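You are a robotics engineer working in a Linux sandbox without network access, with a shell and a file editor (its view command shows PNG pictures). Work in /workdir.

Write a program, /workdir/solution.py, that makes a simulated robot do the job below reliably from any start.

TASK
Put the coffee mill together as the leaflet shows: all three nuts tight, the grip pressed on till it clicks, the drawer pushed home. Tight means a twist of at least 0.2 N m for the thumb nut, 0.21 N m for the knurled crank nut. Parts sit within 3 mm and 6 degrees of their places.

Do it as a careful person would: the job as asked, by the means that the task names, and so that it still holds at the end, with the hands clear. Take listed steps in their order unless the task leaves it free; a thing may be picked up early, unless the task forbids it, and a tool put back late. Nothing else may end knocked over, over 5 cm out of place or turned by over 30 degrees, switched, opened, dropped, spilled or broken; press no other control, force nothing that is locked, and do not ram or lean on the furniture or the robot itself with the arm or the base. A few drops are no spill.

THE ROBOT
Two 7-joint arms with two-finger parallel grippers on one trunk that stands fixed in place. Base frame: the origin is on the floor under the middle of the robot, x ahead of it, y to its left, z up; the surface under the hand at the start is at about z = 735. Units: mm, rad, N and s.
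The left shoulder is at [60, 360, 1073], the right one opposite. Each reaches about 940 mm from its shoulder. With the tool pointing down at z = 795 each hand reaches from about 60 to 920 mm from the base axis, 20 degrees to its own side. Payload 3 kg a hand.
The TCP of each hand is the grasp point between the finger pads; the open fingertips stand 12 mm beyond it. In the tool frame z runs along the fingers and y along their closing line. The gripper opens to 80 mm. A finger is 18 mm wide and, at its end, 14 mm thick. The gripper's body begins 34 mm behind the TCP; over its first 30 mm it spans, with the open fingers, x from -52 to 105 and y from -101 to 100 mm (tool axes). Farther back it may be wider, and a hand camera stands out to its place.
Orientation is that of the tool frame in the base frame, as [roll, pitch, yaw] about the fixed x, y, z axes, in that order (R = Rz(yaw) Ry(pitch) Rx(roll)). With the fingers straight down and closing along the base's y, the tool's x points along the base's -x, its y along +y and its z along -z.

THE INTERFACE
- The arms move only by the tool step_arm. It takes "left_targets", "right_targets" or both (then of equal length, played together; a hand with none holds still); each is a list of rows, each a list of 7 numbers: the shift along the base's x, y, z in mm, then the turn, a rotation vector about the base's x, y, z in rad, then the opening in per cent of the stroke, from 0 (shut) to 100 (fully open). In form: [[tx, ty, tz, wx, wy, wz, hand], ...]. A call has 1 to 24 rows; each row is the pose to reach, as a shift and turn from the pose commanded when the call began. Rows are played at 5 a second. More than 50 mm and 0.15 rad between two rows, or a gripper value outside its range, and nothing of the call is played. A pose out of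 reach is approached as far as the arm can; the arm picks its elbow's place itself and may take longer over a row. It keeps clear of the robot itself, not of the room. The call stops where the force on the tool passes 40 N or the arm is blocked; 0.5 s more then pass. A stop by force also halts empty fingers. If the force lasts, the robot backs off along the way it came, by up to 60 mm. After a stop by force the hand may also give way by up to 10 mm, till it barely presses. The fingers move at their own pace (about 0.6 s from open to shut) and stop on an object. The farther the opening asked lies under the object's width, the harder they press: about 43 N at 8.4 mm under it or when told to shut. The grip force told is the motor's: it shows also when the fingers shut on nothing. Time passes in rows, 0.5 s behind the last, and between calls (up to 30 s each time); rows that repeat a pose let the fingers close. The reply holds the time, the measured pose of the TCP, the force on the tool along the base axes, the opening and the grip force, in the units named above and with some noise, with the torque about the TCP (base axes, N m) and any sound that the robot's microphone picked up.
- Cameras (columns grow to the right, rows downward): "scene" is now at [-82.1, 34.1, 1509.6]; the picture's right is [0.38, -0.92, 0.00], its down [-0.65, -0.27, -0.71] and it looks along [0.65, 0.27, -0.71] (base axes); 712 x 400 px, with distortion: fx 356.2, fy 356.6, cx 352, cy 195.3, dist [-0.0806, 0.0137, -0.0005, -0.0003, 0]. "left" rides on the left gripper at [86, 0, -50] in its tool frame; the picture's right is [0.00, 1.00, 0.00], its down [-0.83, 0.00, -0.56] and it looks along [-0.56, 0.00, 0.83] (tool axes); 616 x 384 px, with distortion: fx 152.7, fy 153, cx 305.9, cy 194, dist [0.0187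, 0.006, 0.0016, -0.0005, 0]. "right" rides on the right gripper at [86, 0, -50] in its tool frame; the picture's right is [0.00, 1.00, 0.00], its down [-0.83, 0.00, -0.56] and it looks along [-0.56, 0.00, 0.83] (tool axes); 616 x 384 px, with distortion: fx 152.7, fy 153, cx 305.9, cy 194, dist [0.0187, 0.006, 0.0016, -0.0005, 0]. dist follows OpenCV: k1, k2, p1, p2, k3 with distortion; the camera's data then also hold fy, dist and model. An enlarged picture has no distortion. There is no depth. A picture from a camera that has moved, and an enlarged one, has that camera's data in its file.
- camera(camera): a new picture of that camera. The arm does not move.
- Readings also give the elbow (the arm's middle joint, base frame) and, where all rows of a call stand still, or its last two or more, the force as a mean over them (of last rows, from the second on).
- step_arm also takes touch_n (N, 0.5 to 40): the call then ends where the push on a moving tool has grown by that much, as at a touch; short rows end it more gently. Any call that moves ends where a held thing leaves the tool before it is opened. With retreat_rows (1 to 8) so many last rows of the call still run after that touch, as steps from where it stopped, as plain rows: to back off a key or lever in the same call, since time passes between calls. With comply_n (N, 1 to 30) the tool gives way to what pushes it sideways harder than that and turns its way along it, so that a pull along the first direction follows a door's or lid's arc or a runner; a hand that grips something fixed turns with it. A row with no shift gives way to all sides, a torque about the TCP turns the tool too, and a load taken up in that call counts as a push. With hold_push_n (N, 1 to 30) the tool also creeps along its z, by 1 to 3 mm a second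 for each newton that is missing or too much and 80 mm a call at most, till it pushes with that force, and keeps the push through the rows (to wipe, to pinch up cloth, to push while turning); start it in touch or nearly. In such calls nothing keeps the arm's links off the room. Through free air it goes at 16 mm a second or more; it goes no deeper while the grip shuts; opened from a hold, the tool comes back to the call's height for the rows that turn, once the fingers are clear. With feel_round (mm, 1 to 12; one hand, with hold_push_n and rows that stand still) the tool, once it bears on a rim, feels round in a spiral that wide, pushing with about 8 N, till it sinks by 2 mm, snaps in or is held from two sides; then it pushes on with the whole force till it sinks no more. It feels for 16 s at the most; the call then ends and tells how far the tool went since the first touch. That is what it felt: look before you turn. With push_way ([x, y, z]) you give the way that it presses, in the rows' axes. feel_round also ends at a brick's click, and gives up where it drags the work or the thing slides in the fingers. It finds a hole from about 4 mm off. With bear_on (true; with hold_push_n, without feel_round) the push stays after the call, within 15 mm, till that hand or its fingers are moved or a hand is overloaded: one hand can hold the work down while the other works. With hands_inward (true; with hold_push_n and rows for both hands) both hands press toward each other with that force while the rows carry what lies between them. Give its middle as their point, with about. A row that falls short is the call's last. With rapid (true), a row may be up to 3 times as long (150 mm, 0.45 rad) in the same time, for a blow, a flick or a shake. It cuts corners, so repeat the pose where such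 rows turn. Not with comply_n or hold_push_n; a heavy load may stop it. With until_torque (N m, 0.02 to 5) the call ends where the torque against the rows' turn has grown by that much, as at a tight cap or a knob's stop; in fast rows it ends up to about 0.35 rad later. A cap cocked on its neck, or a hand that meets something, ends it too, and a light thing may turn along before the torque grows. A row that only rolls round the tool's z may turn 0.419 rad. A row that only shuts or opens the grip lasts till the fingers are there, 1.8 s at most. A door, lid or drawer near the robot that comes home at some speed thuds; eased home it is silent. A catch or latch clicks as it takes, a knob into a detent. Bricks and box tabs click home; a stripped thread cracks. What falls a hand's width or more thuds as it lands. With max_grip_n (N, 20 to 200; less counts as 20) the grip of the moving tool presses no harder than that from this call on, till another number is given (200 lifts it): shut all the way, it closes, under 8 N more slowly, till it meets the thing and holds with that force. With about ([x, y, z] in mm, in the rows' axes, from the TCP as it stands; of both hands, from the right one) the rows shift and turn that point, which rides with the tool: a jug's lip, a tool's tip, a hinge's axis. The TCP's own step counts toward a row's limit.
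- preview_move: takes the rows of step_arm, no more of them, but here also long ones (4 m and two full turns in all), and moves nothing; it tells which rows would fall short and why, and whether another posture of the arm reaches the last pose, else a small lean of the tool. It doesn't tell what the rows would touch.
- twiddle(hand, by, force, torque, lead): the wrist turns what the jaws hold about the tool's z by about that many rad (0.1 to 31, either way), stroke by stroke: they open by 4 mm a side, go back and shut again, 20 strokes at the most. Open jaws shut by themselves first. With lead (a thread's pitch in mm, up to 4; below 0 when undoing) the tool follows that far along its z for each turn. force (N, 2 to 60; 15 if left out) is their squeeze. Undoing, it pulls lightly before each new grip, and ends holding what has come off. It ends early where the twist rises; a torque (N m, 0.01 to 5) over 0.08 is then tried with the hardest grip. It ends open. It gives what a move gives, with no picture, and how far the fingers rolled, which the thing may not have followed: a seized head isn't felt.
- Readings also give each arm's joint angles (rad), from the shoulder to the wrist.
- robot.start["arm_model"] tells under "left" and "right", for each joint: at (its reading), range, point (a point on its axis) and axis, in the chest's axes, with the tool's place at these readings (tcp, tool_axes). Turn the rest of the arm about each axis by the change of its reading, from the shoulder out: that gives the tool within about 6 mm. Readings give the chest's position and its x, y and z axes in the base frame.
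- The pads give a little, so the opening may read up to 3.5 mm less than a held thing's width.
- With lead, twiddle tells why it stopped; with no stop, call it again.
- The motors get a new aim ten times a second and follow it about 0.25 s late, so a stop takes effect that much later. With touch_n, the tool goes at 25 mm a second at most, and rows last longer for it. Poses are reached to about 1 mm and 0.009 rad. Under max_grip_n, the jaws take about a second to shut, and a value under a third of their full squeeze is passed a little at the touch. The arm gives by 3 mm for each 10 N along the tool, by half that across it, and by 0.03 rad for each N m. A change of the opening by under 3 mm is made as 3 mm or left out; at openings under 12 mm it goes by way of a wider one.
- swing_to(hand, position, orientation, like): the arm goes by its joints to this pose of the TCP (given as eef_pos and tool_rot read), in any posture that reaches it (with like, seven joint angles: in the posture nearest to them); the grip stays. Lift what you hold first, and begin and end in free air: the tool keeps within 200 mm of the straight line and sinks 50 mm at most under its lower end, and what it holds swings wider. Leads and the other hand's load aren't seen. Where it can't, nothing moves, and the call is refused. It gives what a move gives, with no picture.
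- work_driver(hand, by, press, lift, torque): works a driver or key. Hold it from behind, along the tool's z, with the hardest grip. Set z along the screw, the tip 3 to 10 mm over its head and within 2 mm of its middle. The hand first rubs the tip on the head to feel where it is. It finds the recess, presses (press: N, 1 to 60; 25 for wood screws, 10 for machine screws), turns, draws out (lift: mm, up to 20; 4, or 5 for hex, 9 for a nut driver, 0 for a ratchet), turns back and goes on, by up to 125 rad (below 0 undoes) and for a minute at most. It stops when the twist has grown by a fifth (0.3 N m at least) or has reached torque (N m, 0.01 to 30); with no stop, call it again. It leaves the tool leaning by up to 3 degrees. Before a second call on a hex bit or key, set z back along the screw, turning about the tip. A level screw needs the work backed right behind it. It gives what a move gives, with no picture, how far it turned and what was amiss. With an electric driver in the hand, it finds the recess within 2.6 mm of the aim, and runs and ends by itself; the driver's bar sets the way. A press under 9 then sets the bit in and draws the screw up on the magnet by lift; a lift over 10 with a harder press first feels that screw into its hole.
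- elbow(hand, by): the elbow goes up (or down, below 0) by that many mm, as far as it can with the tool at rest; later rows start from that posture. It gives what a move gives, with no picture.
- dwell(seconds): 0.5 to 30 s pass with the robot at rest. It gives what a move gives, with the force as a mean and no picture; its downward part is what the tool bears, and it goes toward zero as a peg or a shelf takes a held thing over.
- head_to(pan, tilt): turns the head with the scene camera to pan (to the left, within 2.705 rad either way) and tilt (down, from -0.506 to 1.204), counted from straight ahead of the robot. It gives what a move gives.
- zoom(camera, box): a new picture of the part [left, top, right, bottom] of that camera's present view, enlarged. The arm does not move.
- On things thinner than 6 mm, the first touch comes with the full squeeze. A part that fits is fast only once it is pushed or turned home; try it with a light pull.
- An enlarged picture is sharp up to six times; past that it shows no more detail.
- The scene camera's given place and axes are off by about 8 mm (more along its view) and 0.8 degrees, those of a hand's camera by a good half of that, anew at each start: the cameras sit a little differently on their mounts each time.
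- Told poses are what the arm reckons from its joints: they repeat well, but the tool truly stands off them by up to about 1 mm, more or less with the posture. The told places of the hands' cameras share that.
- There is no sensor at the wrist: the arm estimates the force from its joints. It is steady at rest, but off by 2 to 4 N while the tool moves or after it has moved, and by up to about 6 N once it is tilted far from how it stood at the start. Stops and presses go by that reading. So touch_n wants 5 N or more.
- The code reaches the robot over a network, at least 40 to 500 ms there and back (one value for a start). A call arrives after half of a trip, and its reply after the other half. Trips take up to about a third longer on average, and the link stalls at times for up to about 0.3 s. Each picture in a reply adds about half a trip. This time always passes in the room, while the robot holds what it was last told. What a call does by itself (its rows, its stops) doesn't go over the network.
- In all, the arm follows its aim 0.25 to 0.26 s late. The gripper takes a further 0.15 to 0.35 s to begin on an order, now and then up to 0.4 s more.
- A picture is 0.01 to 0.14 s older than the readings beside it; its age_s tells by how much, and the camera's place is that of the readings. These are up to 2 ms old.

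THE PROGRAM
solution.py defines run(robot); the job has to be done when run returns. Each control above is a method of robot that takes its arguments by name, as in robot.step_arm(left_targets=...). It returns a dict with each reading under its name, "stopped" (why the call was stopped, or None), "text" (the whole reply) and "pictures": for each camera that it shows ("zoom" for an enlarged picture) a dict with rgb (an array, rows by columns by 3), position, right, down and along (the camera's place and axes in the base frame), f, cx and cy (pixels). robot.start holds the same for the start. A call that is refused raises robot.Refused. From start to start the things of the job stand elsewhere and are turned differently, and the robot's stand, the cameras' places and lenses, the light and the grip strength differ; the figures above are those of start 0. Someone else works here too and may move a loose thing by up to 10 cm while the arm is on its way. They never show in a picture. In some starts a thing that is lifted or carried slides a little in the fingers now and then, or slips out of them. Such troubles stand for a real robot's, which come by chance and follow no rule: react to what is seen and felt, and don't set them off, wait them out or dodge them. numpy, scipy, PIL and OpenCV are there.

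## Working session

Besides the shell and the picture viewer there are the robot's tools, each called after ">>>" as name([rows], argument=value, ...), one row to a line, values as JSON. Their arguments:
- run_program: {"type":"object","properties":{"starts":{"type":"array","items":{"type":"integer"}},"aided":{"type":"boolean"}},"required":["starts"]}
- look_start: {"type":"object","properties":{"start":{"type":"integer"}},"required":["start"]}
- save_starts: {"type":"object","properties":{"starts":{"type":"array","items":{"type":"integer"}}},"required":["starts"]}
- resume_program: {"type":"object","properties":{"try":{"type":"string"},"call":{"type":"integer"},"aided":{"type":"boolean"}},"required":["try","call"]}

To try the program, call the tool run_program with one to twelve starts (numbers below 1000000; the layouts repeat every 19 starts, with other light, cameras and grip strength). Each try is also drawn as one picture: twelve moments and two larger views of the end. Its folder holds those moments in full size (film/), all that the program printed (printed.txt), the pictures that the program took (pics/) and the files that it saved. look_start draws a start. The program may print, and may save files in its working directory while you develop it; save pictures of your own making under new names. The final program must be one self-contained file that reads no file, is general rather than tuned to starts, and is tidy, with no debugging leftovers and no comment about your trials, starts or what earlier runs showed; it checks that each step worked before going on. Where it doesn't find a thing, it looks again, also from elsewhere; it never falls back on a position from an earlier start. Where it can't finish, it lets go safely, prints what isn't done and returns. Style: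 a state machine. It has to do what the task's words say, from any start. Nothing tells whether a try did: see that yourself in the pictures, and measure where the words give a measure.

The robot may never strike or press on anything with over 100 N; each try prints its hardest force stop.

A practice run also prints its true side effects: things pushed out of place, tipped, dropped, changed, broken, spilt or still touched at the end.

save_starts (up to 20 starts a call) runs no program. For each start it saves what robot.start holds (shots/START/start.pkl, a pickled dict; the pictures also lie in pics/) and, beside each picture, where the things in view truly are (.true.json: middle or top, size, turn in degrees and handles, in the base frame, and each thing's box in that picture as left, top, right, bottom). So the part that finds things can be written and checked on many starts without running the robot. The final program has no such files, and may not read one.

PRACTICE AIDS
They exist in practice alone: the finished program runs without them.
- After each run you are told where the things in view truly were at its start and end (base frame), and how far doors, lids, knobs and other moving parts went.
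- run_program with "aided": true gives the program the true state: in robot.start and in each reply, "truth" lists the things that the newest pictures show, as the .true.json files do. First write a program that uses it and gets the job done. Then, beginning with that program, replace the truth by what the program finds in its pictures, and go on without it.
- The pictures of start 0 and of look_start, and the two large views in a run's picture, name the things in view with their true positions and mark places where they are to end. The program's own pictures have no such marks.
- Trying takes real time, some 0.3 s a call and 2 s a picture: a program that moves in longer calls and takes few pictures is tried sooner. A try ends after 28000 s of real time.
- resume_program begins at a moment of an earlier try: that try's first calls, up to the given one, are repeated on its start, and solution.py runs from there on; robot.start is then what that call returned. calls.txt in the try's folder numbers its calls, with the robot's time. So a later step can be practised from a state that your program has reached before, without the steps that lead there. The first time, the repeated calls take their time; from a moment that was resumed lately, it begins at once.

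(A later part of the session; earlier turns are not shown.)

```bash
cd /workdir && sed -n 1,400p src/g_job.py
```

```text
# ---------------------------------------------------------------- planning, looking and handling

IN_HAND = np.array([3, 0.3, 3, 0.02, 0.1, 0.02])
FIXED = (0.15, 0.15, 0.15, 0.002, 0.002, 0.002)
ON_SEAT = (0.7, 0.7, 3, 0.03, 0.03, 0.05)
THREAD_PITCH, STROKE = 1.0, 0.6
THUMB_TWIST, SNUG_TWIST, CRANK_TWIST = 0.32, 0.25, 0.5


class Lost(Trouble):
    """A thing is not where it was thought to be."""

    def __init__(self, thing, how="is not where it was"):
        super().__init__(f"the {thing.kind} {how}")
        self.thing = thing


class Awry(Trouble):
    """A held part has shifted so far that its pose is not known."""


class Plan(NamedTuple):
    cost: float
    arm: Arm = None
    grasp: Grasp = None
    goal: np.ndarray = None     # the seat, in the frame of what the part sits on, or a place on the table
    direct: bool = True


def best_of(plans):
    return min([Plan(np.inf), *plans], key=lambda plan: plan.cost)


class Skills:
    def __init__(self, robot):
        self.robot, self.reading = robot, robot.start
        self.arms = [Arm(self, "left"), Arm(self, "right")]
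        self.things = {}
        self.top, self.missing, self.snapped = None, [], False

    def call(self, name, **arguments):
        try:
            reply = getattr(self.robot, name)(**arguments)
        except self.robot.Refused as refusal:
            raise Trouble(f"the robot refused: {refusal}")
        if "left_eef_pos" in reply:
            self.reading = reply
        self.snapped |= any(line.startswith("heard") and ("snap" in line or "click" in line) for line in reply["text"].splitlines())
        return reply

    def standing(self, *without):
        """The things whose places are known."""
        return [thing for thing in self.things.values()
                if thing not in without and (thing.on_mill or thing not in self.missing)]

    def cloud(self, *without):
        return np.vstack([thing.cloud for thing in self.standing(*without) if thing.held is None])

    def other(self, arm):
        return self.arms[arm is self.arms[0]]

    def base(self, part):
        return self.things[STEPS[part.name][0]]

    def park(self, arm):
        wound = arm.wound()
        if arm.off(arm.rest) > 30:
            arm.move(*route(arm, arm.rest, self.cloud()), arm.rest, within=15)
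        if wound or arm.wound():
            arm.unfold()

    def travel(self, arm, goal):
        """Takes a hand to a pose, coming down slowly; the other arm gets out of the way first."""
        if "helper" not in self.things:
            self.park(self.other(arm))
            if arm.wound():
                self.park(arm)
        arm.move(*route(arm, goal, self.cloud()), within=20)
        if arm.off(goal) > 1.5:
            arm.move(goal, pace=12, touch_n=15)

    # ------------------------------------------------------------ planning

    def make_plan(self, part):
        """The best way to fit a part, or else to set it down so that it can be taken up better."""
        cloud, how, known = self.cloud(part), part.handling, {}

        def cost(arm, T, grasp, wider=15, least=3.0, rises=(0, 45, 100)):
            T, opening = T @ grasp.T, grasp.width + wider
            key = (arm.side, opening, (np.round(T, 2) + 0.0).tobytes())
            if key not in known:
                known[key] = trouble_at(arm, T, opening, cloud, least, rises) + tilt_of(T @ DOWN)
            return known[key]

        def seatings(arm, grasp):
            for turn in ROUND if tipped(part.T) else how.turns:
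                seat = STEPS[part.name][1] @ flat(yaw=turn)
                T = self.base(part).T @ seat
                if part.kind == "drawer":
                    yield Plan(cost(arm, T @ flat(y=-DRAWER_CLEAR), grasp)
                               + cost(arm, T @ flat(y=-DRAWER_HELD), grasp, rises=(0, 45)), arm, grasp, seat)
                else:
                    yield Plan(cost(arm, raised(T, max(how.deep, 0) + 3), grasp, 8, 0.2), arm, grasp, seat)

        def rightings(arm, grasp):
            """Ways to set a tipped part down so that it falls upright, or from its head onto its side."""
            for pitch in PITCHES + (0.97,):
                T = grounded(part.shape, hold(pitch=pitch) @ inv(grasp.T), TABLE)
                T = raised(T, max(0, 3.5 - over_table(T @ grasp.T, 0)))
                short = abs(tilt_of(T) - (PI / 2 if tilt_of(part.T) > 2.2 else 0))
                for spot, yaw in product(spots[:3], ROUND[::2]) if short < 0.4 else ():
                    goal = flat(*spot, 0, yaw) @ T
                    yield Plan(cost(arm, goal, grasp) + 14 * max(0, short - 0.17), arm, grasp, goal, False)

        def finish(T):
            return best_of(plan._replace(cost=plan.cost + cost(plan.arm, T, plan.grasp)) for plan in endings)

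        spots = list(self.free_spots(part, cloud))
        grasps, carries, ways = how.grasps, how.carries, seatings
        if tipped(part.T):
            grasps, carries, ways = part.turning_grasps(), [], seatings if part.kind == "spindle" else rightings
        endings = [plan for plan in (best_of(ways(arm, grasp)) for arm in self.arms for grasp in grasps) if plan.arm]
        best = finish(part.T)
        if best.cost < 9 or not endings or part.kind == "spindle" and not tipped(part.T):
            return best
        takes = [Plan(cost(arm, part.T, grasp) + 3 * (grasp.width < 10), arm, grasp) for arm in self.arms for grasp in grasps + carries]
        takes = sorted((plan for plan in takes if np.isfinite(plan.cost)), key=lambda plan: plan.cost)[:6]
        relay = Plan(np.inf)
        for spot, yaw in product(spots, ROUND[::2]):
            T = flat(*spot, 0, yaw) @ part.set_on_table(tipped(part.T))
            then = finish(T).cost
            if then < min(relay.cost, best.cost - 3):
                relay = best_of([relay] + [Plan(take.cost + cost(take.arm, T, take.grasp) + then, take.arm, take.grasp, T, False)
                                           for take in takes])
        return relay if relay.arm else best

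    def rate_spots(self, part, cloud, spots):
        """How roomy and how handy for both arms places on the table are, and whether the part fits there."""
        radius = np.linalg.norm((part.cloud - part.middle)[:, :2], axis=1).max()
        room = cKDTree(cloud[:, :2]).query(spots)[0] - radius
        tall = cKDTree(cloud[cloud[:, 2] > TABLE + 40, :2]).query(spots)[0]
        edge = inside_by(self.top, spots) - radius
        far = np.max([np.linalg.norm(spots - arm.shoulder[:2], axis=-1) for arm in self.arms], 0)
        score = np.minimum(room, 50) + np.minimum(tall, 130) / 2 + np.minimum(edge, 70) - np.maximum(far, 690) / 3
        return score, (room > 15) & (edge > 15)

    def free_spots(self, part, cloud, count=5):
        (x0, y0), (x1, y1) = self.top.min(0), self.top.max(0)
        spots = np.stack(np.meshgrid(np.arange(x0, x1, 15), np.arange(y0, y1, 15)), -1).reshape(-1, 2)
        score, fits = self.rate_spots(part, cloud, spots)
        score[~fits] = -np.inf
        while count and np.isfinite(score.max()):
            spot, count = spots[score.argmax()], count - 1
            score[np.linalg.norm(spots - spot, axis=1) < 80] = -np.inf
            yield spot

    def topple_plan(self, part):
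        """The best stroke of the shut fingertips that tips a part over towards its foot."""
        others, cloud, points, plans = self.cloud(part), self.cloud(), part.cloud, []
        across, centre = part.T[:3, np.ptp(part.shape.ends, axis=0)[:2].argmin()], points.mean(0)
        for way in unit(np.array([-part.T[:3, 2]] if tilt_of(part.T) < 2.2 else [across, -across]) * (1, 1, 0)):
            hinge, ahead = np.cross((0, 0, 1), way), (points - centre) @ way
            band = abs((points - centre) @ hinge) < 9
            top, foot = points[band, 2].max(), ahead[points[:, 2] < points[:, 2].min() + 1.5].max()
            height = top - min(12, 0.3 * (top - TABLE))
            contact = np.r_[(centre + way * ahead[band & (points[:, 2] > height)].min())[:2], height]
            pivot = flat(*(centre + way * foot)[:2], TABLE)
            swept = np.vstack([apply(about(pivot, share * min(tilt_of(part.T), PI / 2) * hinge), points) for share in (0.4, 0.7, 1)])
            if (cKDTree(others).query(swept)[0] < 2.5).mean() > 0.005 or inside_by(self.top, swept).min() < 0:
                continue
            angles = np.linspace(0, np.arctan2(foot, centre[2] - TABLE) + 0.45, 4)
            path = [contact - 12 * way] + [apply(about(pivot, angle * hinge), contact) for angle in angles]
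            for arm, yaw, pitch in product(self.arms, ROUND[::6] + np.arctan2(way[1], way[0]), PITCHES):
                hand = hold(yaw=yaw, pitch=pitch)
                stroke = [pose(point - fingertips(hand, way - (0, 0, 1))) @ hand for point in path]
                plans.append(Plan(trouble_at(arm, stroke[0], 0, cloud, 2) + trouble_at(arm, stroke[-1], 0, others, 2, (0, 45))
                                  + 2 * abs(pitch) + 2 * abs(hand[:3, 1] @ way), arm, goal=stroke))
        return best_of(plans)

    def shove_plan(self, part):
        """The best stroke of the shut fingertips that pushes a hemmed-in part towards open table."""
        others, cloud, points, middle = self.cloud(part), self.cloud(), part.cloud[:, :2], part.middle[:2]
        tree, plans, steps = cKDTree(others[:, :2]), [], np.arange(0, 130, 10)
        for heading in ROUND:
            way, side = rot((0, 0, heading))[:2, :2].T
            path = points + way * steps[:, None, None]
            edge, brushes = inside_by(self.top, path).min(1), np.cumsum((tree.query(path)[0] < 3).mean(1))
            worth = self.rate_spots(part, others, middle + way * steps[:, None])[0]
            gain = np.where((edge >= min(20, edge[0])) & (brushes < 0.6), (worth - worth[0]) / 5 - 6 * brushes, 0)
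            behind = ((points - middle)[abs((points - middle) @ side) < 12] @ way).min() - 21
            for arm, yaw, pitch in product(self.arms, ROUND[::2], PITCHES) if gain.max() > 0 else ():
                start = hold(*middle + behind * way, TABLE + 17, yaw, pitch)
                cost = trouble_at(arm, start, 0, cloud, 2)
                for k in range(3, len(steps), 3) if np.isfinite(cost) else ():
                    end = flat(*(steps[k] + 10) * way) @ start
                    if gain[k] <= 0 or not np.isfinite(trouble_at(arm, end, 0, others, 2, (0,))):
                        break
                    plans.append(Plan(cost / 2 - gain[k], arm, goal=(start, end)))
        return best_of(plans)

    def give_way_plan(self, case):
        """The best stroke of the shut fingertips that pushes the mill away from the part that is wanted."""
        cloud, plans = self.cloud(), []

        def gap(shift):
            return PLINTH.distance(apply(inv(pose(shift) @ case.T), self.part.cloud)).min()

        for heading, far in product(ROUND, (40, 70)) if gap((0, 0, 0)) < 60 else ():
            way = rot((0, 0, heading))[:, 0]
            square, gain = abs(way @ case.T[:3, :2]), gap(far * way) - gap(0 * way)
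            if square.max() > 0.85 and gain > 15 and self.slides_freely(far * way[:2]):
                T = pose(far * way) @ case.T
                contact = apply(case.T, (0, 0, DECK - 18)) - way / (square / (73.9, 57.8)).max()
                worth = gain / 8 - self.mill_cost(T)
                for arm, yaw, pitch in product(self.arms, ROUND[::6] + heading, PITCHES):
                    hand = hold(yaw=yaw, pitch=pitch)
                    start, touch, end = (pose(contact + s * way - fingertips(hand, way)) @ hand for s in (-14, 0, far))
                    plans.append(Plan(trouble_at(arm, start, 0, cloud, 2) + strain(arm, end) - worth
                                      + trouble_at(arm, touch, 0, cloud[cloud[:, 2] > TABLE + DECK + 3], 6), arm, goal=(start, end)))
        return best_of(plans)

    def mill_cost(self, T):
        """How awkward a place for the mill is: for the arms' reach, and for putting the drawer in."""
        near, far = sorted(np.linalg.norm(arm.shoulder[:2] - T[:2, 3]) for arm in self.arms)
        fixed = np.vstack([self.things[name].cloud for name in ("leaflet", "block")])
        front = min(trouble_at(arm, T @ STEPS["drawer"][1] @ flat(y=-DRAWER_CLEAR) @ grasp.T, 72, fixed, 3)
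                    for arm in self.arms for grasp in HANDLING["drawer"].grasps)
        return max(0, near - 680) / 8 + max(0, far - 960) / 8 + min(front, 20)

    def slides_freely(self, shift):
        """Whether the mill can be slid that far over the table without meeting anything."""
        case, loose = self.things["case"], self.cloud(*[thing for thing in self.things.values() if thing.on_mill])
        room = [PLINTH.distance(apply(inv(flat(*s * shift) @ case.T), loose)) for s in np.linspace(0, 1, 9)]
        return (inside_by(self.top, apply(flat(*shift) @ case.T, corners_of(PLINTH))).min() > 10
                and (np.min(room, 0) > np.minimum(12, room[0] - 1)).all())

    def way_down(self, arm):
        """A plan to put the load out of the hand: the spindle into its block, any other part onto the table."""
        part, cloud = arm.load, self.cloud()
        if part.kind == "spindle":
            places = [raised(self.things["block"].T, BLOCK)]
        else:
            places = [flat(*spot) @ part.set_on_table(tipped(part.T)) for spot in self.free_spots(part, cloud)]
        goals = [about(flat(*middle_of(part.shape, T)), (0, 0, yaw)) @ T for T in places for yaw in ROUND[::2]]
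        return best_of(Plan(trouble_at(arm, raised(T, 3) @ inv(part.held), arm.width + 14, cloud, 3), arm, goal=T, direct=False)
                       for T in goals)

    def vantage(self, arms, point, far, earlier=(), side=None):
        """Brings a hand's camera to look at a point from that far, by choice from one side and not as it did earlier."""
        cloud, plans = self.cloud(), []
        for arm, yaw, pitch in product(arms, ROUND[::2], (0, 0.35)):
            T = hold(*point, yaw, pitch) @ flat(far / 6 - 28, 0, -far)
            eye = (T @ arm.mount)[:3, 3]
            hidden = to_segment(cloud, eye, point + 30 * unit(eye - point)).min() < 15
            hidden += 2 * (side is not None and unit(eye - point) @ side < 0.15)
            stale = sum(max(0, 1 - np.linalg.norm(eye - view.T[:3, 3]) / 250) for view in earlier)
            way = np.linalg.norm((T - arm.T)[:3, 3]) / 400
            plans.append(Plan(trouble_at(arm, T, 80, cloud, 10, (0, 30)) + 4 * hidden + 6 * stale + pitch + way, arm, goal=T))
        _, arm, _, T, _ = best_of(plans)
        if arm:
            arm.opening = arm.opening if arm.load else 80
            self.travel(arm, T)
        return arm

    def mill_shift(self, helper):
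        """The shortest free slide over the table that brings the crank's end within the helping hand's reach."""
        case = self.things["case"]
        for far, aside in product(range(0, 160, 10), (0, -0.3, 0.3, -0.6, 0.6, -0.9, 0.9)):
            shift = -far * rot((0, 0, helper.bearing(case.T) + aside))[:2, 0]
            crank = flat(*shift) @ case.T @ STEPS["spindle"][1] @ STEPS["crank"][1]
            if self.crank_stop(helper, crank).cost < 3 and (far == 0 or self.slides_freely(shift)):
                return shift
        return np.zeros(2)

    def pushing_pose(self, arm, home):
        """The pose, in the drawer's frame, in which the shut fingertips best push on its knob."""
        cloud, found = self.cloud(self.things["drawer"]), []
        for yaw, lean in product(ROUND[abs(np.sin(ROUND)) > 0.6], (0.3, 0.45, 0.6, 0.75, 0.9)):
            T = pose(turn=rot((lean, 0, 0))) @ hold(yaw=yaw)
            T = pose(KNOB - fingertips(T, (0, 1, 0))) @ T
            found.append(Plan(2 * abs(np.cos(yaw)) + trouble_at(arm, home @ T, 0, cloud, 3, (0,))
                              + trouble_at(arm, home @ flat(y=-DRAWER_HELD - 20) @ T, 0, cloud, 3), arm, goal=T))
        if best_of(found).arm is None:
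            raise Trouble("the hand has no room in front of the drawer")
        return best_of(found).goal

    # ------------------------------------------------------------ looking over the table

    def survey(self, ahead, aside):
        """Finds the table's top and what stands on it, from three stations high over it."""
        camera = camera_pose(self.robot.start["pictures"]["scene"])
        middle = camera[1, 3] + camera[1, 2] * (TABLE - camera[2, 3]) / camera[2, 2]
        main, other = self.arms if middle > 0 else self.arms[::-1]
        stations, wides = [], []
        for arm, offset in ((other, -310), (main, 390), (main, 40)):
            arm.move(raised(arm.T, max(0, TABLE + 350 - arm.T[2, 3])),
                     flat(ahead, middle + main.sign * (offset + aside), TABLE + 350) @ DOWN, rest=1)
            arm.calibrated = arm.calibrated or arm.calibrate()
            stations.append(arm.overlook())
            wides.append([arm.zoom(arm.lens.centre + (0, 50), 0.55)])
            if arm is other:
                arm.move(raised(arm.T, arm.rest[2, 3] - arm.T[2, 3]), arm.rest)
        chart = Chart(stations, (320, middle - 780), (960, middle + 780))
        wide = Chart(wides, (500, middle - 700), (1010, middle + 800))
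        self.top = chart.table_top()
        chart.allowed = inside_by(self.top, chart.cells) > 8
        found = {kind: facing(T, stations) for kind, T in chart.find(["case"], 2)}
        if not found:
            raise Trouble("the case is not to be seen")
        wide.explain(SHAPES["case"], found["case"])
        found.update(wide.find(["leaflet"], 5))
        if "leaflet" not in found:
            raise Trouble("the leaflet is not to be seen")
        chart.explain(SHAPES["leaflet"], found["leaflet"])
        found.update(chart.find(["drawer", "hopper", "bridge", "stand", "crank", "ring"], 3))
        found.update(chart.find(["thumb1", "thumb2", "grip", "knurled"], 5, chart.clutter(5)))
        if "stand" in found:
            found.update(block=found["stand"], spindle=raised(found["stand"], BLOCK))
        self.things = {name: Thing(name, found.get(name, found["case"])) for name in ("case", "leaflet", "block", *STEPS)}
        self.missing = [self.things[name] for name in STEPS if name not in found]

    def seek(self, thing):
        """Looks for a thing, first round its last place and then all over the table; tells whether it was found."""
        arms, earlier, tried = [arm for arm in self.arms if arm.load] or self.arms, [], []
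        (x0, y0), (x1, y1) = self.top.min(0), self.top.max(0)
        spots = [thing.middle[:2]] * 3 + [self.things["case"].T[:2, 3]] * 2
        for spot in spots + [(0.6 * x0 + 0.4 * x1, y) for y in np.linspace(y0 + 120, y1 - 120, 5)]:
            arm = self.vantage(arms, np.r_[spot, TABLE], 320, earlier)
            if arm:
                views = arm.overlook()
                earlier.append(views[0])
                if self.spot_mill(views) if thing.kind == "case" else self.spot_part(arms, thing, views, np.array(spot), tried):
                    return True
        return False

    def spot_mill(self, views):
        case, shape = self.things["case"], self.mill()[0]
        starts = search(shape, case.T, views, XY, 120, 3, [about(case.T, (0, 0, a * 0.05)) for a in range(-6, 7)])
        T, share = best_fit(shape, starts[:2], views, ON_TABLE)
        if share > 0.55:
            self.shift_mill(T)
        return share > 0.55

    def spot_part(self, arms, part, views, around, tried):
        """Tries what no known thing explains in these views as the part, and looks closely at the likeliest places."""
        chart = Chart([views], around - 260, around + 260)
        chart.allowed = inside_by(self.top, chart.cells) > 12
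        in_block = part.kind == "spindle" and part.width is None
        for thing in self.standing(*[self.things["block"]] * in_block):
            chart.explain(thing.shape, thing.T)
        reach = np.linalg.norm(np.ptp(part.shape.ends, axis=0)) / 2
        spots = chart.clutter(6) + [middle_of(part.shape, T) * (1, 1, 0) + (0, 0, TABLE)
                                    for T in chart.guesses("stand" if part.kind == "spindle" else part.kind, 2)]
        rated = [(score - np.linalg.norm(spot[:2] - around) / 1200, middle_of(part.shape, T) if score > 0.3 else spot)
                 for spot in spots for score, T in recognise(part.kind, spot, views, 12 + reach / 3, 2.5)[:1]]
        before = len(tried)
        for _, point in sorted(rated, key=lambda pair: -pair[0]):
            near = [np.linalg.norm(point - other) < 12 + reach / 2 for other in tried]
            if len(tried) < before + 3 and sum(near) < 2 and not any(near[before:]):
                tried.append(point)
                if self.identify(arms, part, point, reach):
                    return True
        return False

    def identify(self, arms, part, point, reach):
        """Looks closely at a point from two sides; tells whether the part is there, and takes its pose."""
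        arm = self.vantage(arms, point, 70 + reach)
        if arm is None:
            return False
        first, spot = self.view(arm, point, reach + 22, part), np.r_[point[:2], TABLE]
        fits = recognise(part.kind, spot, [first], 14, 1)[:3]
        if all(score < 0.65 for score, _ in fits):
            fits += recognise(part.kind, spot, [first], 8 + reach / 2, 2, leaning=True)[:3]
        score, T = max(fits, key=lambda fit: fit[0], default=(0, part.T))
        point = middle_of(part.shape, T)
        arm = score > SURE[part.kind] - 0.03 and self.vantage(arms, point, 70 + reach, [first])
        if not arm:
            return False
        score, T = confirm(part.kind, [T for score, T in fits if score > 0.29], first, self.view(arm, point, reach + 22, part))
        if score > SURE[part.kind]:
            part.T, part.sighted = T, True
            if part.kind == "spindle" and tilt_of(T) < 0.05:
                self.things["block"].T = raised(T, -BLOCK)
        return score > SURE[part.kind]

    # ------------------------------------------------------------ close looks

    def view(self, arm, point, radius, *subjects):
        """A close picture round a point, with all that may hide the subjects."""
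        view = arm.picture(point, radius)
        if arm.load:
            arm.load.T = arm.T @ arm.load.held
        view.blinds += [(thing.shape, thing.T) for thing in self.standing(*subjects) if np.linalg.norm(thing.T[:2, 3] - point[:2]) < 220]
        return view

    def portrait(self, arm, thing, T):
        ends = thing.shape.ends
        radius = np.linalg.norm(ends[1] - ends[0]) * 0.36 + (32 if thing.kind == "knurled" else 8)
```

```bash
cd /workdir && sed -n 401,800p src/g_job.py
```

```text
        return self.view(arm, apply(T, ends.mean(0)), radius, thing)

    def locate(self, arm, thing, earlier=()):
        """Measures where a loose thing stands; earlier views of it make that finer."""
        view, shape = self.portrait(arm, thing, thing.T), thing.shape
        turns = spins(thing.kind, thing.T)[:1 if thing.sighted else None]
        T, share = settle(shape, search(shape, thing.T, [view], XY, 4 if earlier else 14, 1, turns)[0], [view])
        if share < 0.45 or not thing.sighted and not tinted(thing.kind, T, [view]):
            raise Lost(thing)
        if earlier and np.linalg.norm((T - thing.T)[:3, 3]) < 1.5:
            T, share = settle(shape, T, [*earlier, view], (4, 3, 2.5))
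        thing.T, thing.sighted = T, True
        return view

    def check_load(self, arm):
        """Measures how the load now lies in the fingers."""
        part = arm.load
        if not arm.holds():
            raise Lost(part, "has left the fingers")
        T = arm.T @ part.held
        view = self.portrait(arm, part, T)
        pivot = arm.T @ pose((0, 0, 5))
        pinched = part.kind == "hopper"
        spread = (3, 0.6, 3, 0.1, 0.1, 0.1) if pinched else IN_HAND
        _, unmoved = refine(part.shape, T, [view], FIXED, pivot, reaches=(2.5, 2.5))
        found, share = refine(part.shape, T, [view], spread, pivot)
        if max(share, unmoved) < 0.85 * part.share:
            others = (-0.1, 0, 0.1) if pinched else (0,)
            turns = [about(pivot, (a, b, c)) for a in others for b in np.arange(-6, 7) * 0.06 for c in others]
            starts = search(part.shape, T, [view], arm.T[:3, [0, 2]].T, 8, 1, turns)[:3]
            found, share = best_fit(part.shape, [found] + starts, [view], spread, pivot)
        if max(share, unmoved) < 0.5 * part.share:
            raise Awry(f"the {part.kind} lies awry in the fingers")
        if share > unmoved + 0.06:
            part.held = inv(arm.T) @ found
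        part.T = arm.T @ part.held

    def mill(self):
        """The shape of the case with the parts that stand still on it, and these things."""
        mounted = [thing for thing in self.things.values() if thing.on_mill and thing.kind not in ("crank", "grip")]
        return Solid(*[Placed(thing.shape, inv(self.things["case"].T) @ thing.T) for thing in mounted]), mounted

    def sight_mill(self, arm, point):
        """Measures where the mill now stands, from a picture that holds its middle and a point."""
        case, (shape, mounted) = self.things["case"], self.mill()
        middle = apply(case.T, (0, 0, DECK))
        view = self.view(arm, (point + middle) / 2, 55 + np.linalg.norm(point - middle) / 3, *mounted)
        spread = (2, 2, 0.25, 0.001, 0.001, 0.03)
        T, share = refine(shape, case.T, [view], spread)
        if share < 0.68:
            starts = search(shape, case.T, [view], XY, 15, 1.5, [about(case.T, (0, 0, a * 0.04)) for a in range(-4, 5)])
            T, share = best_fit(shape, [T] + starts[:2], [view], spread)
        if share < 0.5:
            raise Lost(case)
        self.shift_mill(T)
        case.sighted = True

    def shift_mill(self, T):
        change = T @ inv(self.things["case"].T)
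        for thing in self.things.values():
            if thing.on_mill:
                thing.T = change @ thing.T

    def sight_seat(self, arm, part):
        """Measures where a part's seat now is."""
        base = self.base(part)
        point = (base.T @ STEPS[part.name][1])[:3, 3] + (0, 0, 12)
        self.sight_mill(arm, point)
        if base.kind == "crank" or part.kind == "crank" and arm.load:
            radius, step = (45, 0.02) if base.kind == "crank" else (17, 0.05)
            view = self.view(arm, point, radius, base)
            starts = search(base.shape, base.T, [view], XY, 0.5, 0.5, [about(base.T, (0, 0, a * step)) for a in range(-15, 16)])
            T, share = best_fit(base.shape, starts[:3], [view], (0.3, 0.3, 0.3, 0.005, 0.005, 1.5 * step))
            if share < 0.4:
                raise Trouble(f"the {base.kind} is not to be seen")
            base.T = T

    def inspect(self, arm, part, seat):
        """Measures how far out of its seat a part that was let go stands."""
        self.sight_seat(arm, part)
        seat = self.base(part).T @ seat
        way = -seat[:3, 1] if part.kind == "drawer" else seat[:3, 2]
        out = max((part.T - seat)[:3, 3] @ way, 0)
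        start = pose(way * out / 2) @ seat @ flat(yaw=yaw_of(inv(seat) @ part.T))
        view = self.portrait(arm, part, start)
        spread = (0.7, 3, 0.7, 0.01, 0.01, 0.02) if part.kind == "drawer" else ON_SEAT
        droops = [about(start, (0, a, 0)) for a in np.arange(0, 0.19 if part.kind == "crank" else 0.01, 0.02)]
        turns = spins(part.kind, start) if part.kind == "spindle" else droops
        starts = search(part.shape, start, [view], (way, 0 * way), out / 2 + 4, 1, turns)
        T, share = best_fit(part.shape, starts[:2], [view], spread)
        note(f"inspect {part.name} {share:.2f}", inv(seat) @ T)
        if share < 0.42:
            raise Lost(part, "is not in its seat")
        part.T = T
        return (T - seat)[:3, 3] @ way

    def look_again(self, arm, part, seat):
        """Looks from other sides for a part that was not seen in its seat; tells whether it is there."""
        earlier = [arm.picture(part.middle, 50)]
        for _ in range(2):
            with suppress(Lost):
                if self.vantage([arm], part.middle, 110, earlier):
                    earlier.append(arm.picture(part.middle, 50))
                    self.inspect(arm, part, seat)
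                    return True
        return False

    # ------------------------------------------------------------ handling

    def get_clear(self, arm):
        """Lifts a hand from whatever it was doing; a drawer is first drawn out of the case."""
        part, case = arm.load, self.things["case"]
        if arm.off(arm.rest) > 30:
            if not part:
                arm.jaws(min(max(arm.opening, arm.width + 10), 80))
            elif part.kind == "drawer":
                x, y, z = (inv(case.T @ STEPS["drawer"][1]) @ arm.T @ part.held)[:3, 3]
                if abs(x) < 15 and z < 15 and -100 < y < 0:
                    arm.go(flat(*(-100 - y) * case.T[:2, 1]) @ arm.T, pace=5)
            arm.go(raised(arm.T, max(0, TABLE + 230 - arm.T[2, 3])), pace=12)
        self.free_crank(self.other(arm))

    def hover(self, part, grasp, extra=0):
        """The hand's pose over a grasp, with the fingertips just clear of the part."""
        T = part.T @ grasp.T
        return raised(T, part.cloud[:, 2].max() + 18 - T[2, 3] + extra)

    def approach(self, arm, part, grasp):
        """Looks closely at a part and what the hand will pass; returns the view and how far any of them was off."""
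        arm.opening = grasp.width + 15
        self.travel(arm, self.hover(part, grasp, 60))
        near = [thing for thing in self.standing(part, self.things["leaflet"]) if not thing.sighted
                and np.delete(gaps(arm, part.T @ grasp.T, arm.opening, thing.cloud), -4).min() < 14]
        before = [thing.cloud for thing in (part, *near)]
        view = self.locate(arm, part)
        for thing in near:
            with suppress(Lost):
                self.locate(arm, thing)
        return view, max(abs(thing.cloud - cloud).max() for thing, cloud in zip((part, *near), before))

    def pick(self, arm, part, grasp, earlier):
        arm.move(self.hover(part, grasp), pace=12, touch_n=12)
        self.locate(arm, part, [earlier])
        if arm.go(part.T @ grasp.T, pace=5, touch_n=9):
            raise Lost(part, "is not free to be taken")
        arm.jaws(0)
        if abs(arm.width - grasp.width) > 2.5:
            raise Lost(part, "is not between the fingers")
        part.held, part.width, part.share, arm.load = inv(arm.T) @ part.T, arm.width, 0.85, part
        if part.kind != "hopper":
            view = self.portrait(arm, part, part.T)
            T, share = refine(part.shape, part.T, [view], (1, 1, 0.15, 0.01, 0.01, 0.05), pose(part.T[:3, 3]))
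            part.held, part.share = inv(arm.T) @ T, max(share, 0.6)
        arm.move(raised(arm.T, 30), pace=10)
        self.check_load(arm)

    def release(self, arm, wider=9):
        part = arm.load
        part.T = arm.T @ part.held
        part.held = arm.load = None
        arm.jaws(arm.width + wider)

    def set_down(self, arm, T):
        part = arm.load
        self.travel(arm, raised(T @ inv(part.held), 25))
        with suppress(Awry):
            self.check_load(arm)
        arm.move(raised(T @ inv(part.held), 10), pace=8)
        arm.go(raised(T @ inv(part.held), -1.5), pace=2, touch_n=6)
        self.release(arm, 14)
        part.T = T
        arm.move(raised(arm.T, 60), pace=15)

    def shove(self, arm, thing, stroke):
        arm.opening = 0
        self.travel(arm, stroke[0])
        arm.go(*stroke[1:], pace=4, touch_n=18 if thing.on_mill else 10)
        moved = flat(*(arm.T - stroke[0])[:2, 3]) @ thing.T
        if thing.on_mill:
            self.shift_mill(flat(*-12 * unit((stroke[-1] - stroke[0])[:2, 3])) @ moved)
        else:
            thing.T = moved
        arm.go(pose(10 * unit((stroke[0] - stroke[-1])[:3, 3] * (1, 1, 0))) @ arm.T, pace=10)
        arm.move(raised(arm.T, 50), pace=12)

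    def lower(self, arm, seat):
        """Lowers the load onto its seat; where it catches, it is lifted and tried again along a fine spiral."""
        part = arm.load
        base, how, rise = self.base(part), part.handling, part.handling.rise

        def left():
            return (inv(base.T @ seat) @ arm.T @ part.held)[2, 3]

        self.travel(arm, raised(base.T @ seat @ inv(part.held), rise + 1))
        for pecks in (12, 25, 45):
            self.check_load(arm)
            self.sight_seat(arm, part)
            aim = spot = centre = base.T @ seat @ inv(part.held)
            arm.move(raised(aim, rise), pace=8)
            peck, caught = 0, np.inf
            while peck < pecks:
                arm.go(raised(aim, how.deep), pace=1.6, touch_n=9 if peck % 2 else 6)
                note(f"down {peck}", inv(base.T @ seat) @ arm.T @ part.held)
                if left() < how.drop:
                    break
                if left() < caught - 0.8:
                    peck, caught, centre = 0, left(), spot
                peck += 1
                spot = flat(*0.32 * peck ** 0.5 * rot((0, 0, 2.4 * peck))[0, :2]) @ centre
                aim = about(base.T @ seat, (0, 0, SWAY.get(part.kind, 0) * peck ** 0.5 * (0, 1, -1)[peck % 3])) @ spot
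                arm.go(raised(aim, left() + 2.5))
            self.check_load(arm)
            note("seen", inv(base.T @ seat) @ arm.T @ part.held)
            if left() < how.drop and tilt_of(part.T) < 0.08:
                return
            rise = min(how.rise, left() + 8)
            arm.move(raised(arm.T, rise - left()), pace=5)
        raise Trouble(f"the {part.kind} does not go onto its seat")

    def slide_in(self, arm, seat):
        """Sets the drawer's back end into the case's opening and slides it part of the way in."""
        part, case = arm.load, self.things["case"]

        def out(far, high=1.0):
            return case.T @ seat @ flat(0, -far, high) @ inv(part.held)

        self.travel(arm, out(DRAWER_CLEAR, 4))
        for _ in range(4):
            self.check_load(arm)
            self.sight_seat(arm, part)
            arm.move(out(97, 2.5), out(95), pace=8)
            arm.go(out(DRAWER_HELD), pace=3, touch_n=6)
            note("slid", inv(case.T @ seat) @ arm.T @ part.held)
            self.check_load(arm)
            self.sight_seat(arm, part)
            note("seen", inv(case.T @ seat) @ arm.T @ part.held)
            if (inv(case.T @ seat) @ part.T)[1, 3] > -DRAWER_HELD - 10:
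                return
            arm.move(out(100), pace=5)
        raise Trouble("the drawer does not go into the case")

    def tighten(self, arm, nut, seat, turn):
        """Runs a nut down its thread by calls of `turn`, till it sits and the twist has risen."""
        (grasp, width), tight = nut.handling.grasps[0], False
        for _ in range(7):
            self.travel(arm, raised(self.base(nut).T @ seat @ grasp, 32))
            left = self.inspect(arm, nut, seat)
            if tight and left < 2.5:
                return
            arm.opening, goal = width + 12, self.base(nut).T @ seat
            if arm.go(flat(*nut.T[:2, 3] - goal[:2, 3], max(left - 2, 0)) @ goal @ grasp, pace=5, touch_n=9):
                raise Trouble("the hand does not get round the nut")
            tight = turn(arm)
            arm.go(raised(arm.T, 25), pace=12)
        raise Trouble(f"the {nut.kind} nut does not come tight")

    def twiddle(self, arm):
        """Turns a thumb nut by up to three turns; tells whether it came tight."""
        stop = self.call("twiddle", hand=arm.side, by=19.0, force=35, torque=THUMB_TWIST, lead=THREAD_PITCH)["stopped"]
        arm.opening = arm.width
        arm.unwind()
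        return "twist" in (stop or "") or "too hard" in (stop or "")

    def ratchet(self, arm):
        """Turns the crank nut in strokes so short that the hand stays clear of the helping one."""
        middle, wide = arm.T, arm.opening

        def stroke(twist):
            arm.go(middle @ flat(yaw=-STROKE))
            arm.jaws(0)
            stop = arm.go(middle @ flat(z=0.4, yaw=STROKE), swing=0.12, until_torque=twist)
            note(f"stroke {twist} {stop and stop[:60]} {arm.read('wrist_torque')} {arm.force} {arm.width}", inv(middle) @ arm.T)
            arm.jaws(wide)
            return "torque" in (stop or "")

        strokes = stops = 0
        while stops < 3 and (stops or strokes < 16):
            if stops:
                stroke(CRANK_TWIST)
            stops = stops + 1 if stroke(SNUG_TWIST) else 0
            strokes += 1
        arm.go(middle)
        return stops == 3

    def crank_stop(self, arm, crank):
        """Where a hand's shut fingertips best stand in the way of the crank's end."""
        yaw, plans = arm.bearing(crank), []
        for aside in (0, -0.35, 0.35):
            if abs(wrap(yaw + aside + PI - yaw_of(crank))) > 0.33:
                goal = flat(*crank[:3, 3], yaw + aside) @ hold(-91, 0, 12, -aside, -0.9)
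                plans.append(Plan(strain(arm, goal) + abs(aside), arm, goal=goal))
        return best_of(plans)

    def block_crank(self, arm):
        """Sets a hand as a stop for the crank, so that the spindle cannot turn along with its nut."""
        goal = self.crank_stop(arm, self.things["crank"].T).goal
        if goal is None:
            raise Trouble("the free hand does not reach the crank")
        arm.opening = 0
        self.travel(arm, goal @ flat(z=-80))
        self.things["helper"] = Thing("helper", goal)
        arm.move(goal @ flat(z=-25), pace=12)
        arm.move(goal, pace=5, touch_n=12)

    def free_crank(self, arm):
        if "helper" in self.things:
            self.park(self.other(arm))
            arm.move(arm.T @ flat(z=-100), pace=12)
            del self.things["helper"]

    def sight_crank(self, arm):
        """Measures which way the crank points, from over its nut; returns the hand's pose round that nut."""
        crank, nut = self.things["crank"], self.things["knurled"]
        grasp = flat(yaw=arm.bearing(nut.T) + arm.sign * TWIST_MIDDLE) @ nut.handling.grasps[0].T
        self.travel(arm, raised(pose(nut.T[:3, 3]) @ grasp, 70))
        self.sight_mill(arm, nut.T[:3, 3])
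        hub = flat(*(self.base(crank).T @ STEPS["crank"][1])[:3, 3])
        view = self.view(arm, hub[:3, 3], 95, crank)
        droops, spread = ((0,), (1, 1, 0.3, 0.004, 0.004, 0.03)) if nut.done else ((0, 0.1), (1, 1, 0.5, 0.01, 0.05, 0.03))
        turns = [about(hub, (0, 0, yaw)) @ about(hub, (0, droop, 0)) for yaw in np.arange(0, 2 * PI, 0.03) for droop in droops]
        T, share = best_fit(crank.shape, search(crank.shape, hub, [view], XY, 1, 1, turns)[:3], [view], spread)
        if share < 0.45:
            raise Trouble("the crank is not to be seen")
        crank.T = T
        return pose(nut.T[:3, 3]) @ grasp

    def align_crank(self, arm):
        """Turns the crank by its tight nut till it lies along the bridge."""
        case, crank, wide = self.things["case"], self.things["crank"], HANDLING["knurled"].grasps[0].width + 12
        for _ in range(5):
            arm.opening = wide
            middle = self.sight_crank(arm)
            turn = wrap(yaw_of(case.T) - yaw_of(crank.T))
            note(f"crank off {np.degrees(turn):.1f}", crank.T)
            if abs(turn) < 0.04:
                crank.T = flat(*crank.T[:3, 3], yaw_of(crank.T))
                return
            arm.move(raised(middle, 30) @ flat(yaw=turn / 2), pace=12)
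            if arm.go(middle @ flat(yaw=turn / 2), pace=5, touch_n=9):
                raise Trouble("the hand does not get round the nut")
            arm.jaws(0)
            arm.go(middle @ flat(yaw=-turn / 2), swing=0.08, until_torque=SNUG_TWIST)
            arm.jaws(wide)
            arm.go(raised(arm.T, 30), pace=12)
        raise Trouble("the crank does not come to lie along the bridge")

    def drag_mill(self, arm, shift):
        """Slides the mill over the table by its bridge."""
        case, cloud = self.things["case"], self.cloud()
        grasp = min((hold(side * 31, 0, SHOULDER + 14.5, (side < 0) * PI) for side in (-1, 1)), key=lambda T: strain(arm, case.T @ T))
        arm.opening = 34
        self.travel(arm, raised(case.T @ grasp, 45))
        self.sight_mill(arm, (case.T @ grasp)[:3, 3])
        if arm.go(case.T @ grasp, pace=5, touch_n=9):
            raise Trouble("the hand does not get round the bridge")
        arm.jaws(0)
        start = arm.T
        arm.go(raised(start, 3), flat(*shift, 3) @ start, flat(*shift) @ start, pace=4)
        note(f"dragged {arm.force}", inv(start) @ arm.T)
        arm.jaws(34)
        self.shift_mill(flat(*(arm.T - start)[:2, 3]) @ case.T)
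        arm.move(raised(arm.T, 45), pace=12)
        self.sight_mill(arm, (case.T @ grasp)[:3, 3])

    def press_on(self, arm, grip, seat, grasp):
        """Takes hold of the grip on its pin and presses it down, harder each time, till it clicks."""
        arm.opening = grasp.width + 12
        self.travel(arm, raised(self.base(grip).T @ seat @ grasp.T, 40))
        left = self.inspect(arm, grip, seat)
        goal = self.base(grip).T @ seat @ grasp.T
        if arm.go(raised(goal, max(left, 0)), pace=5, touch_n=9):
            raise Trouble("the hand does not get round the grip")
        arm.jaws(0)
        for push in (13, 20, 27, 33):
            arm.go(raised(goal, -16), pace=1.2, touch_n=push)
            note(f"pressed {push} {arm.force} {self.snapped}", inv(goal) @ arm.T)
            if self.snapped:
                break
        arm.jaws(grasp.width + 12)
        arm.move(raised(arm.T, 40), pace=12)
        if not self.snapped:
            raise Trouble("the grip does not click")

    def push_home(self, arm, drawer, seat):
        """Pushes on the drawer's knob with the shut fingers till the drawer is in."""
        case = self.things["case"]
        for force in (7, 14, 25):
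            home = case.T @ seat
            push = self.pushing_pose(arm, home)
            start = home @ flat(y=-np.linalg.norm((drawer.T - home)[:2, 3]) - 14) @ push
            arm.opening = 0
            self.travel(arm, start)
            arm.go(home @ flat(y=0.3 * force) @ push, pace=4, touch_n=force)
            note(f"pushed {force}", inv(home) @ arm.T @ inv(push))
            arm.move(start, raised(start, 45), pace=12)
            self.vantage([arm], apply(home, KNOB), 150, side=-home[:3, 1])
            if self.inspect(arm, drawer, seat) < 1.5:
                return
        raise Trouble("the drawer does not go home")
```

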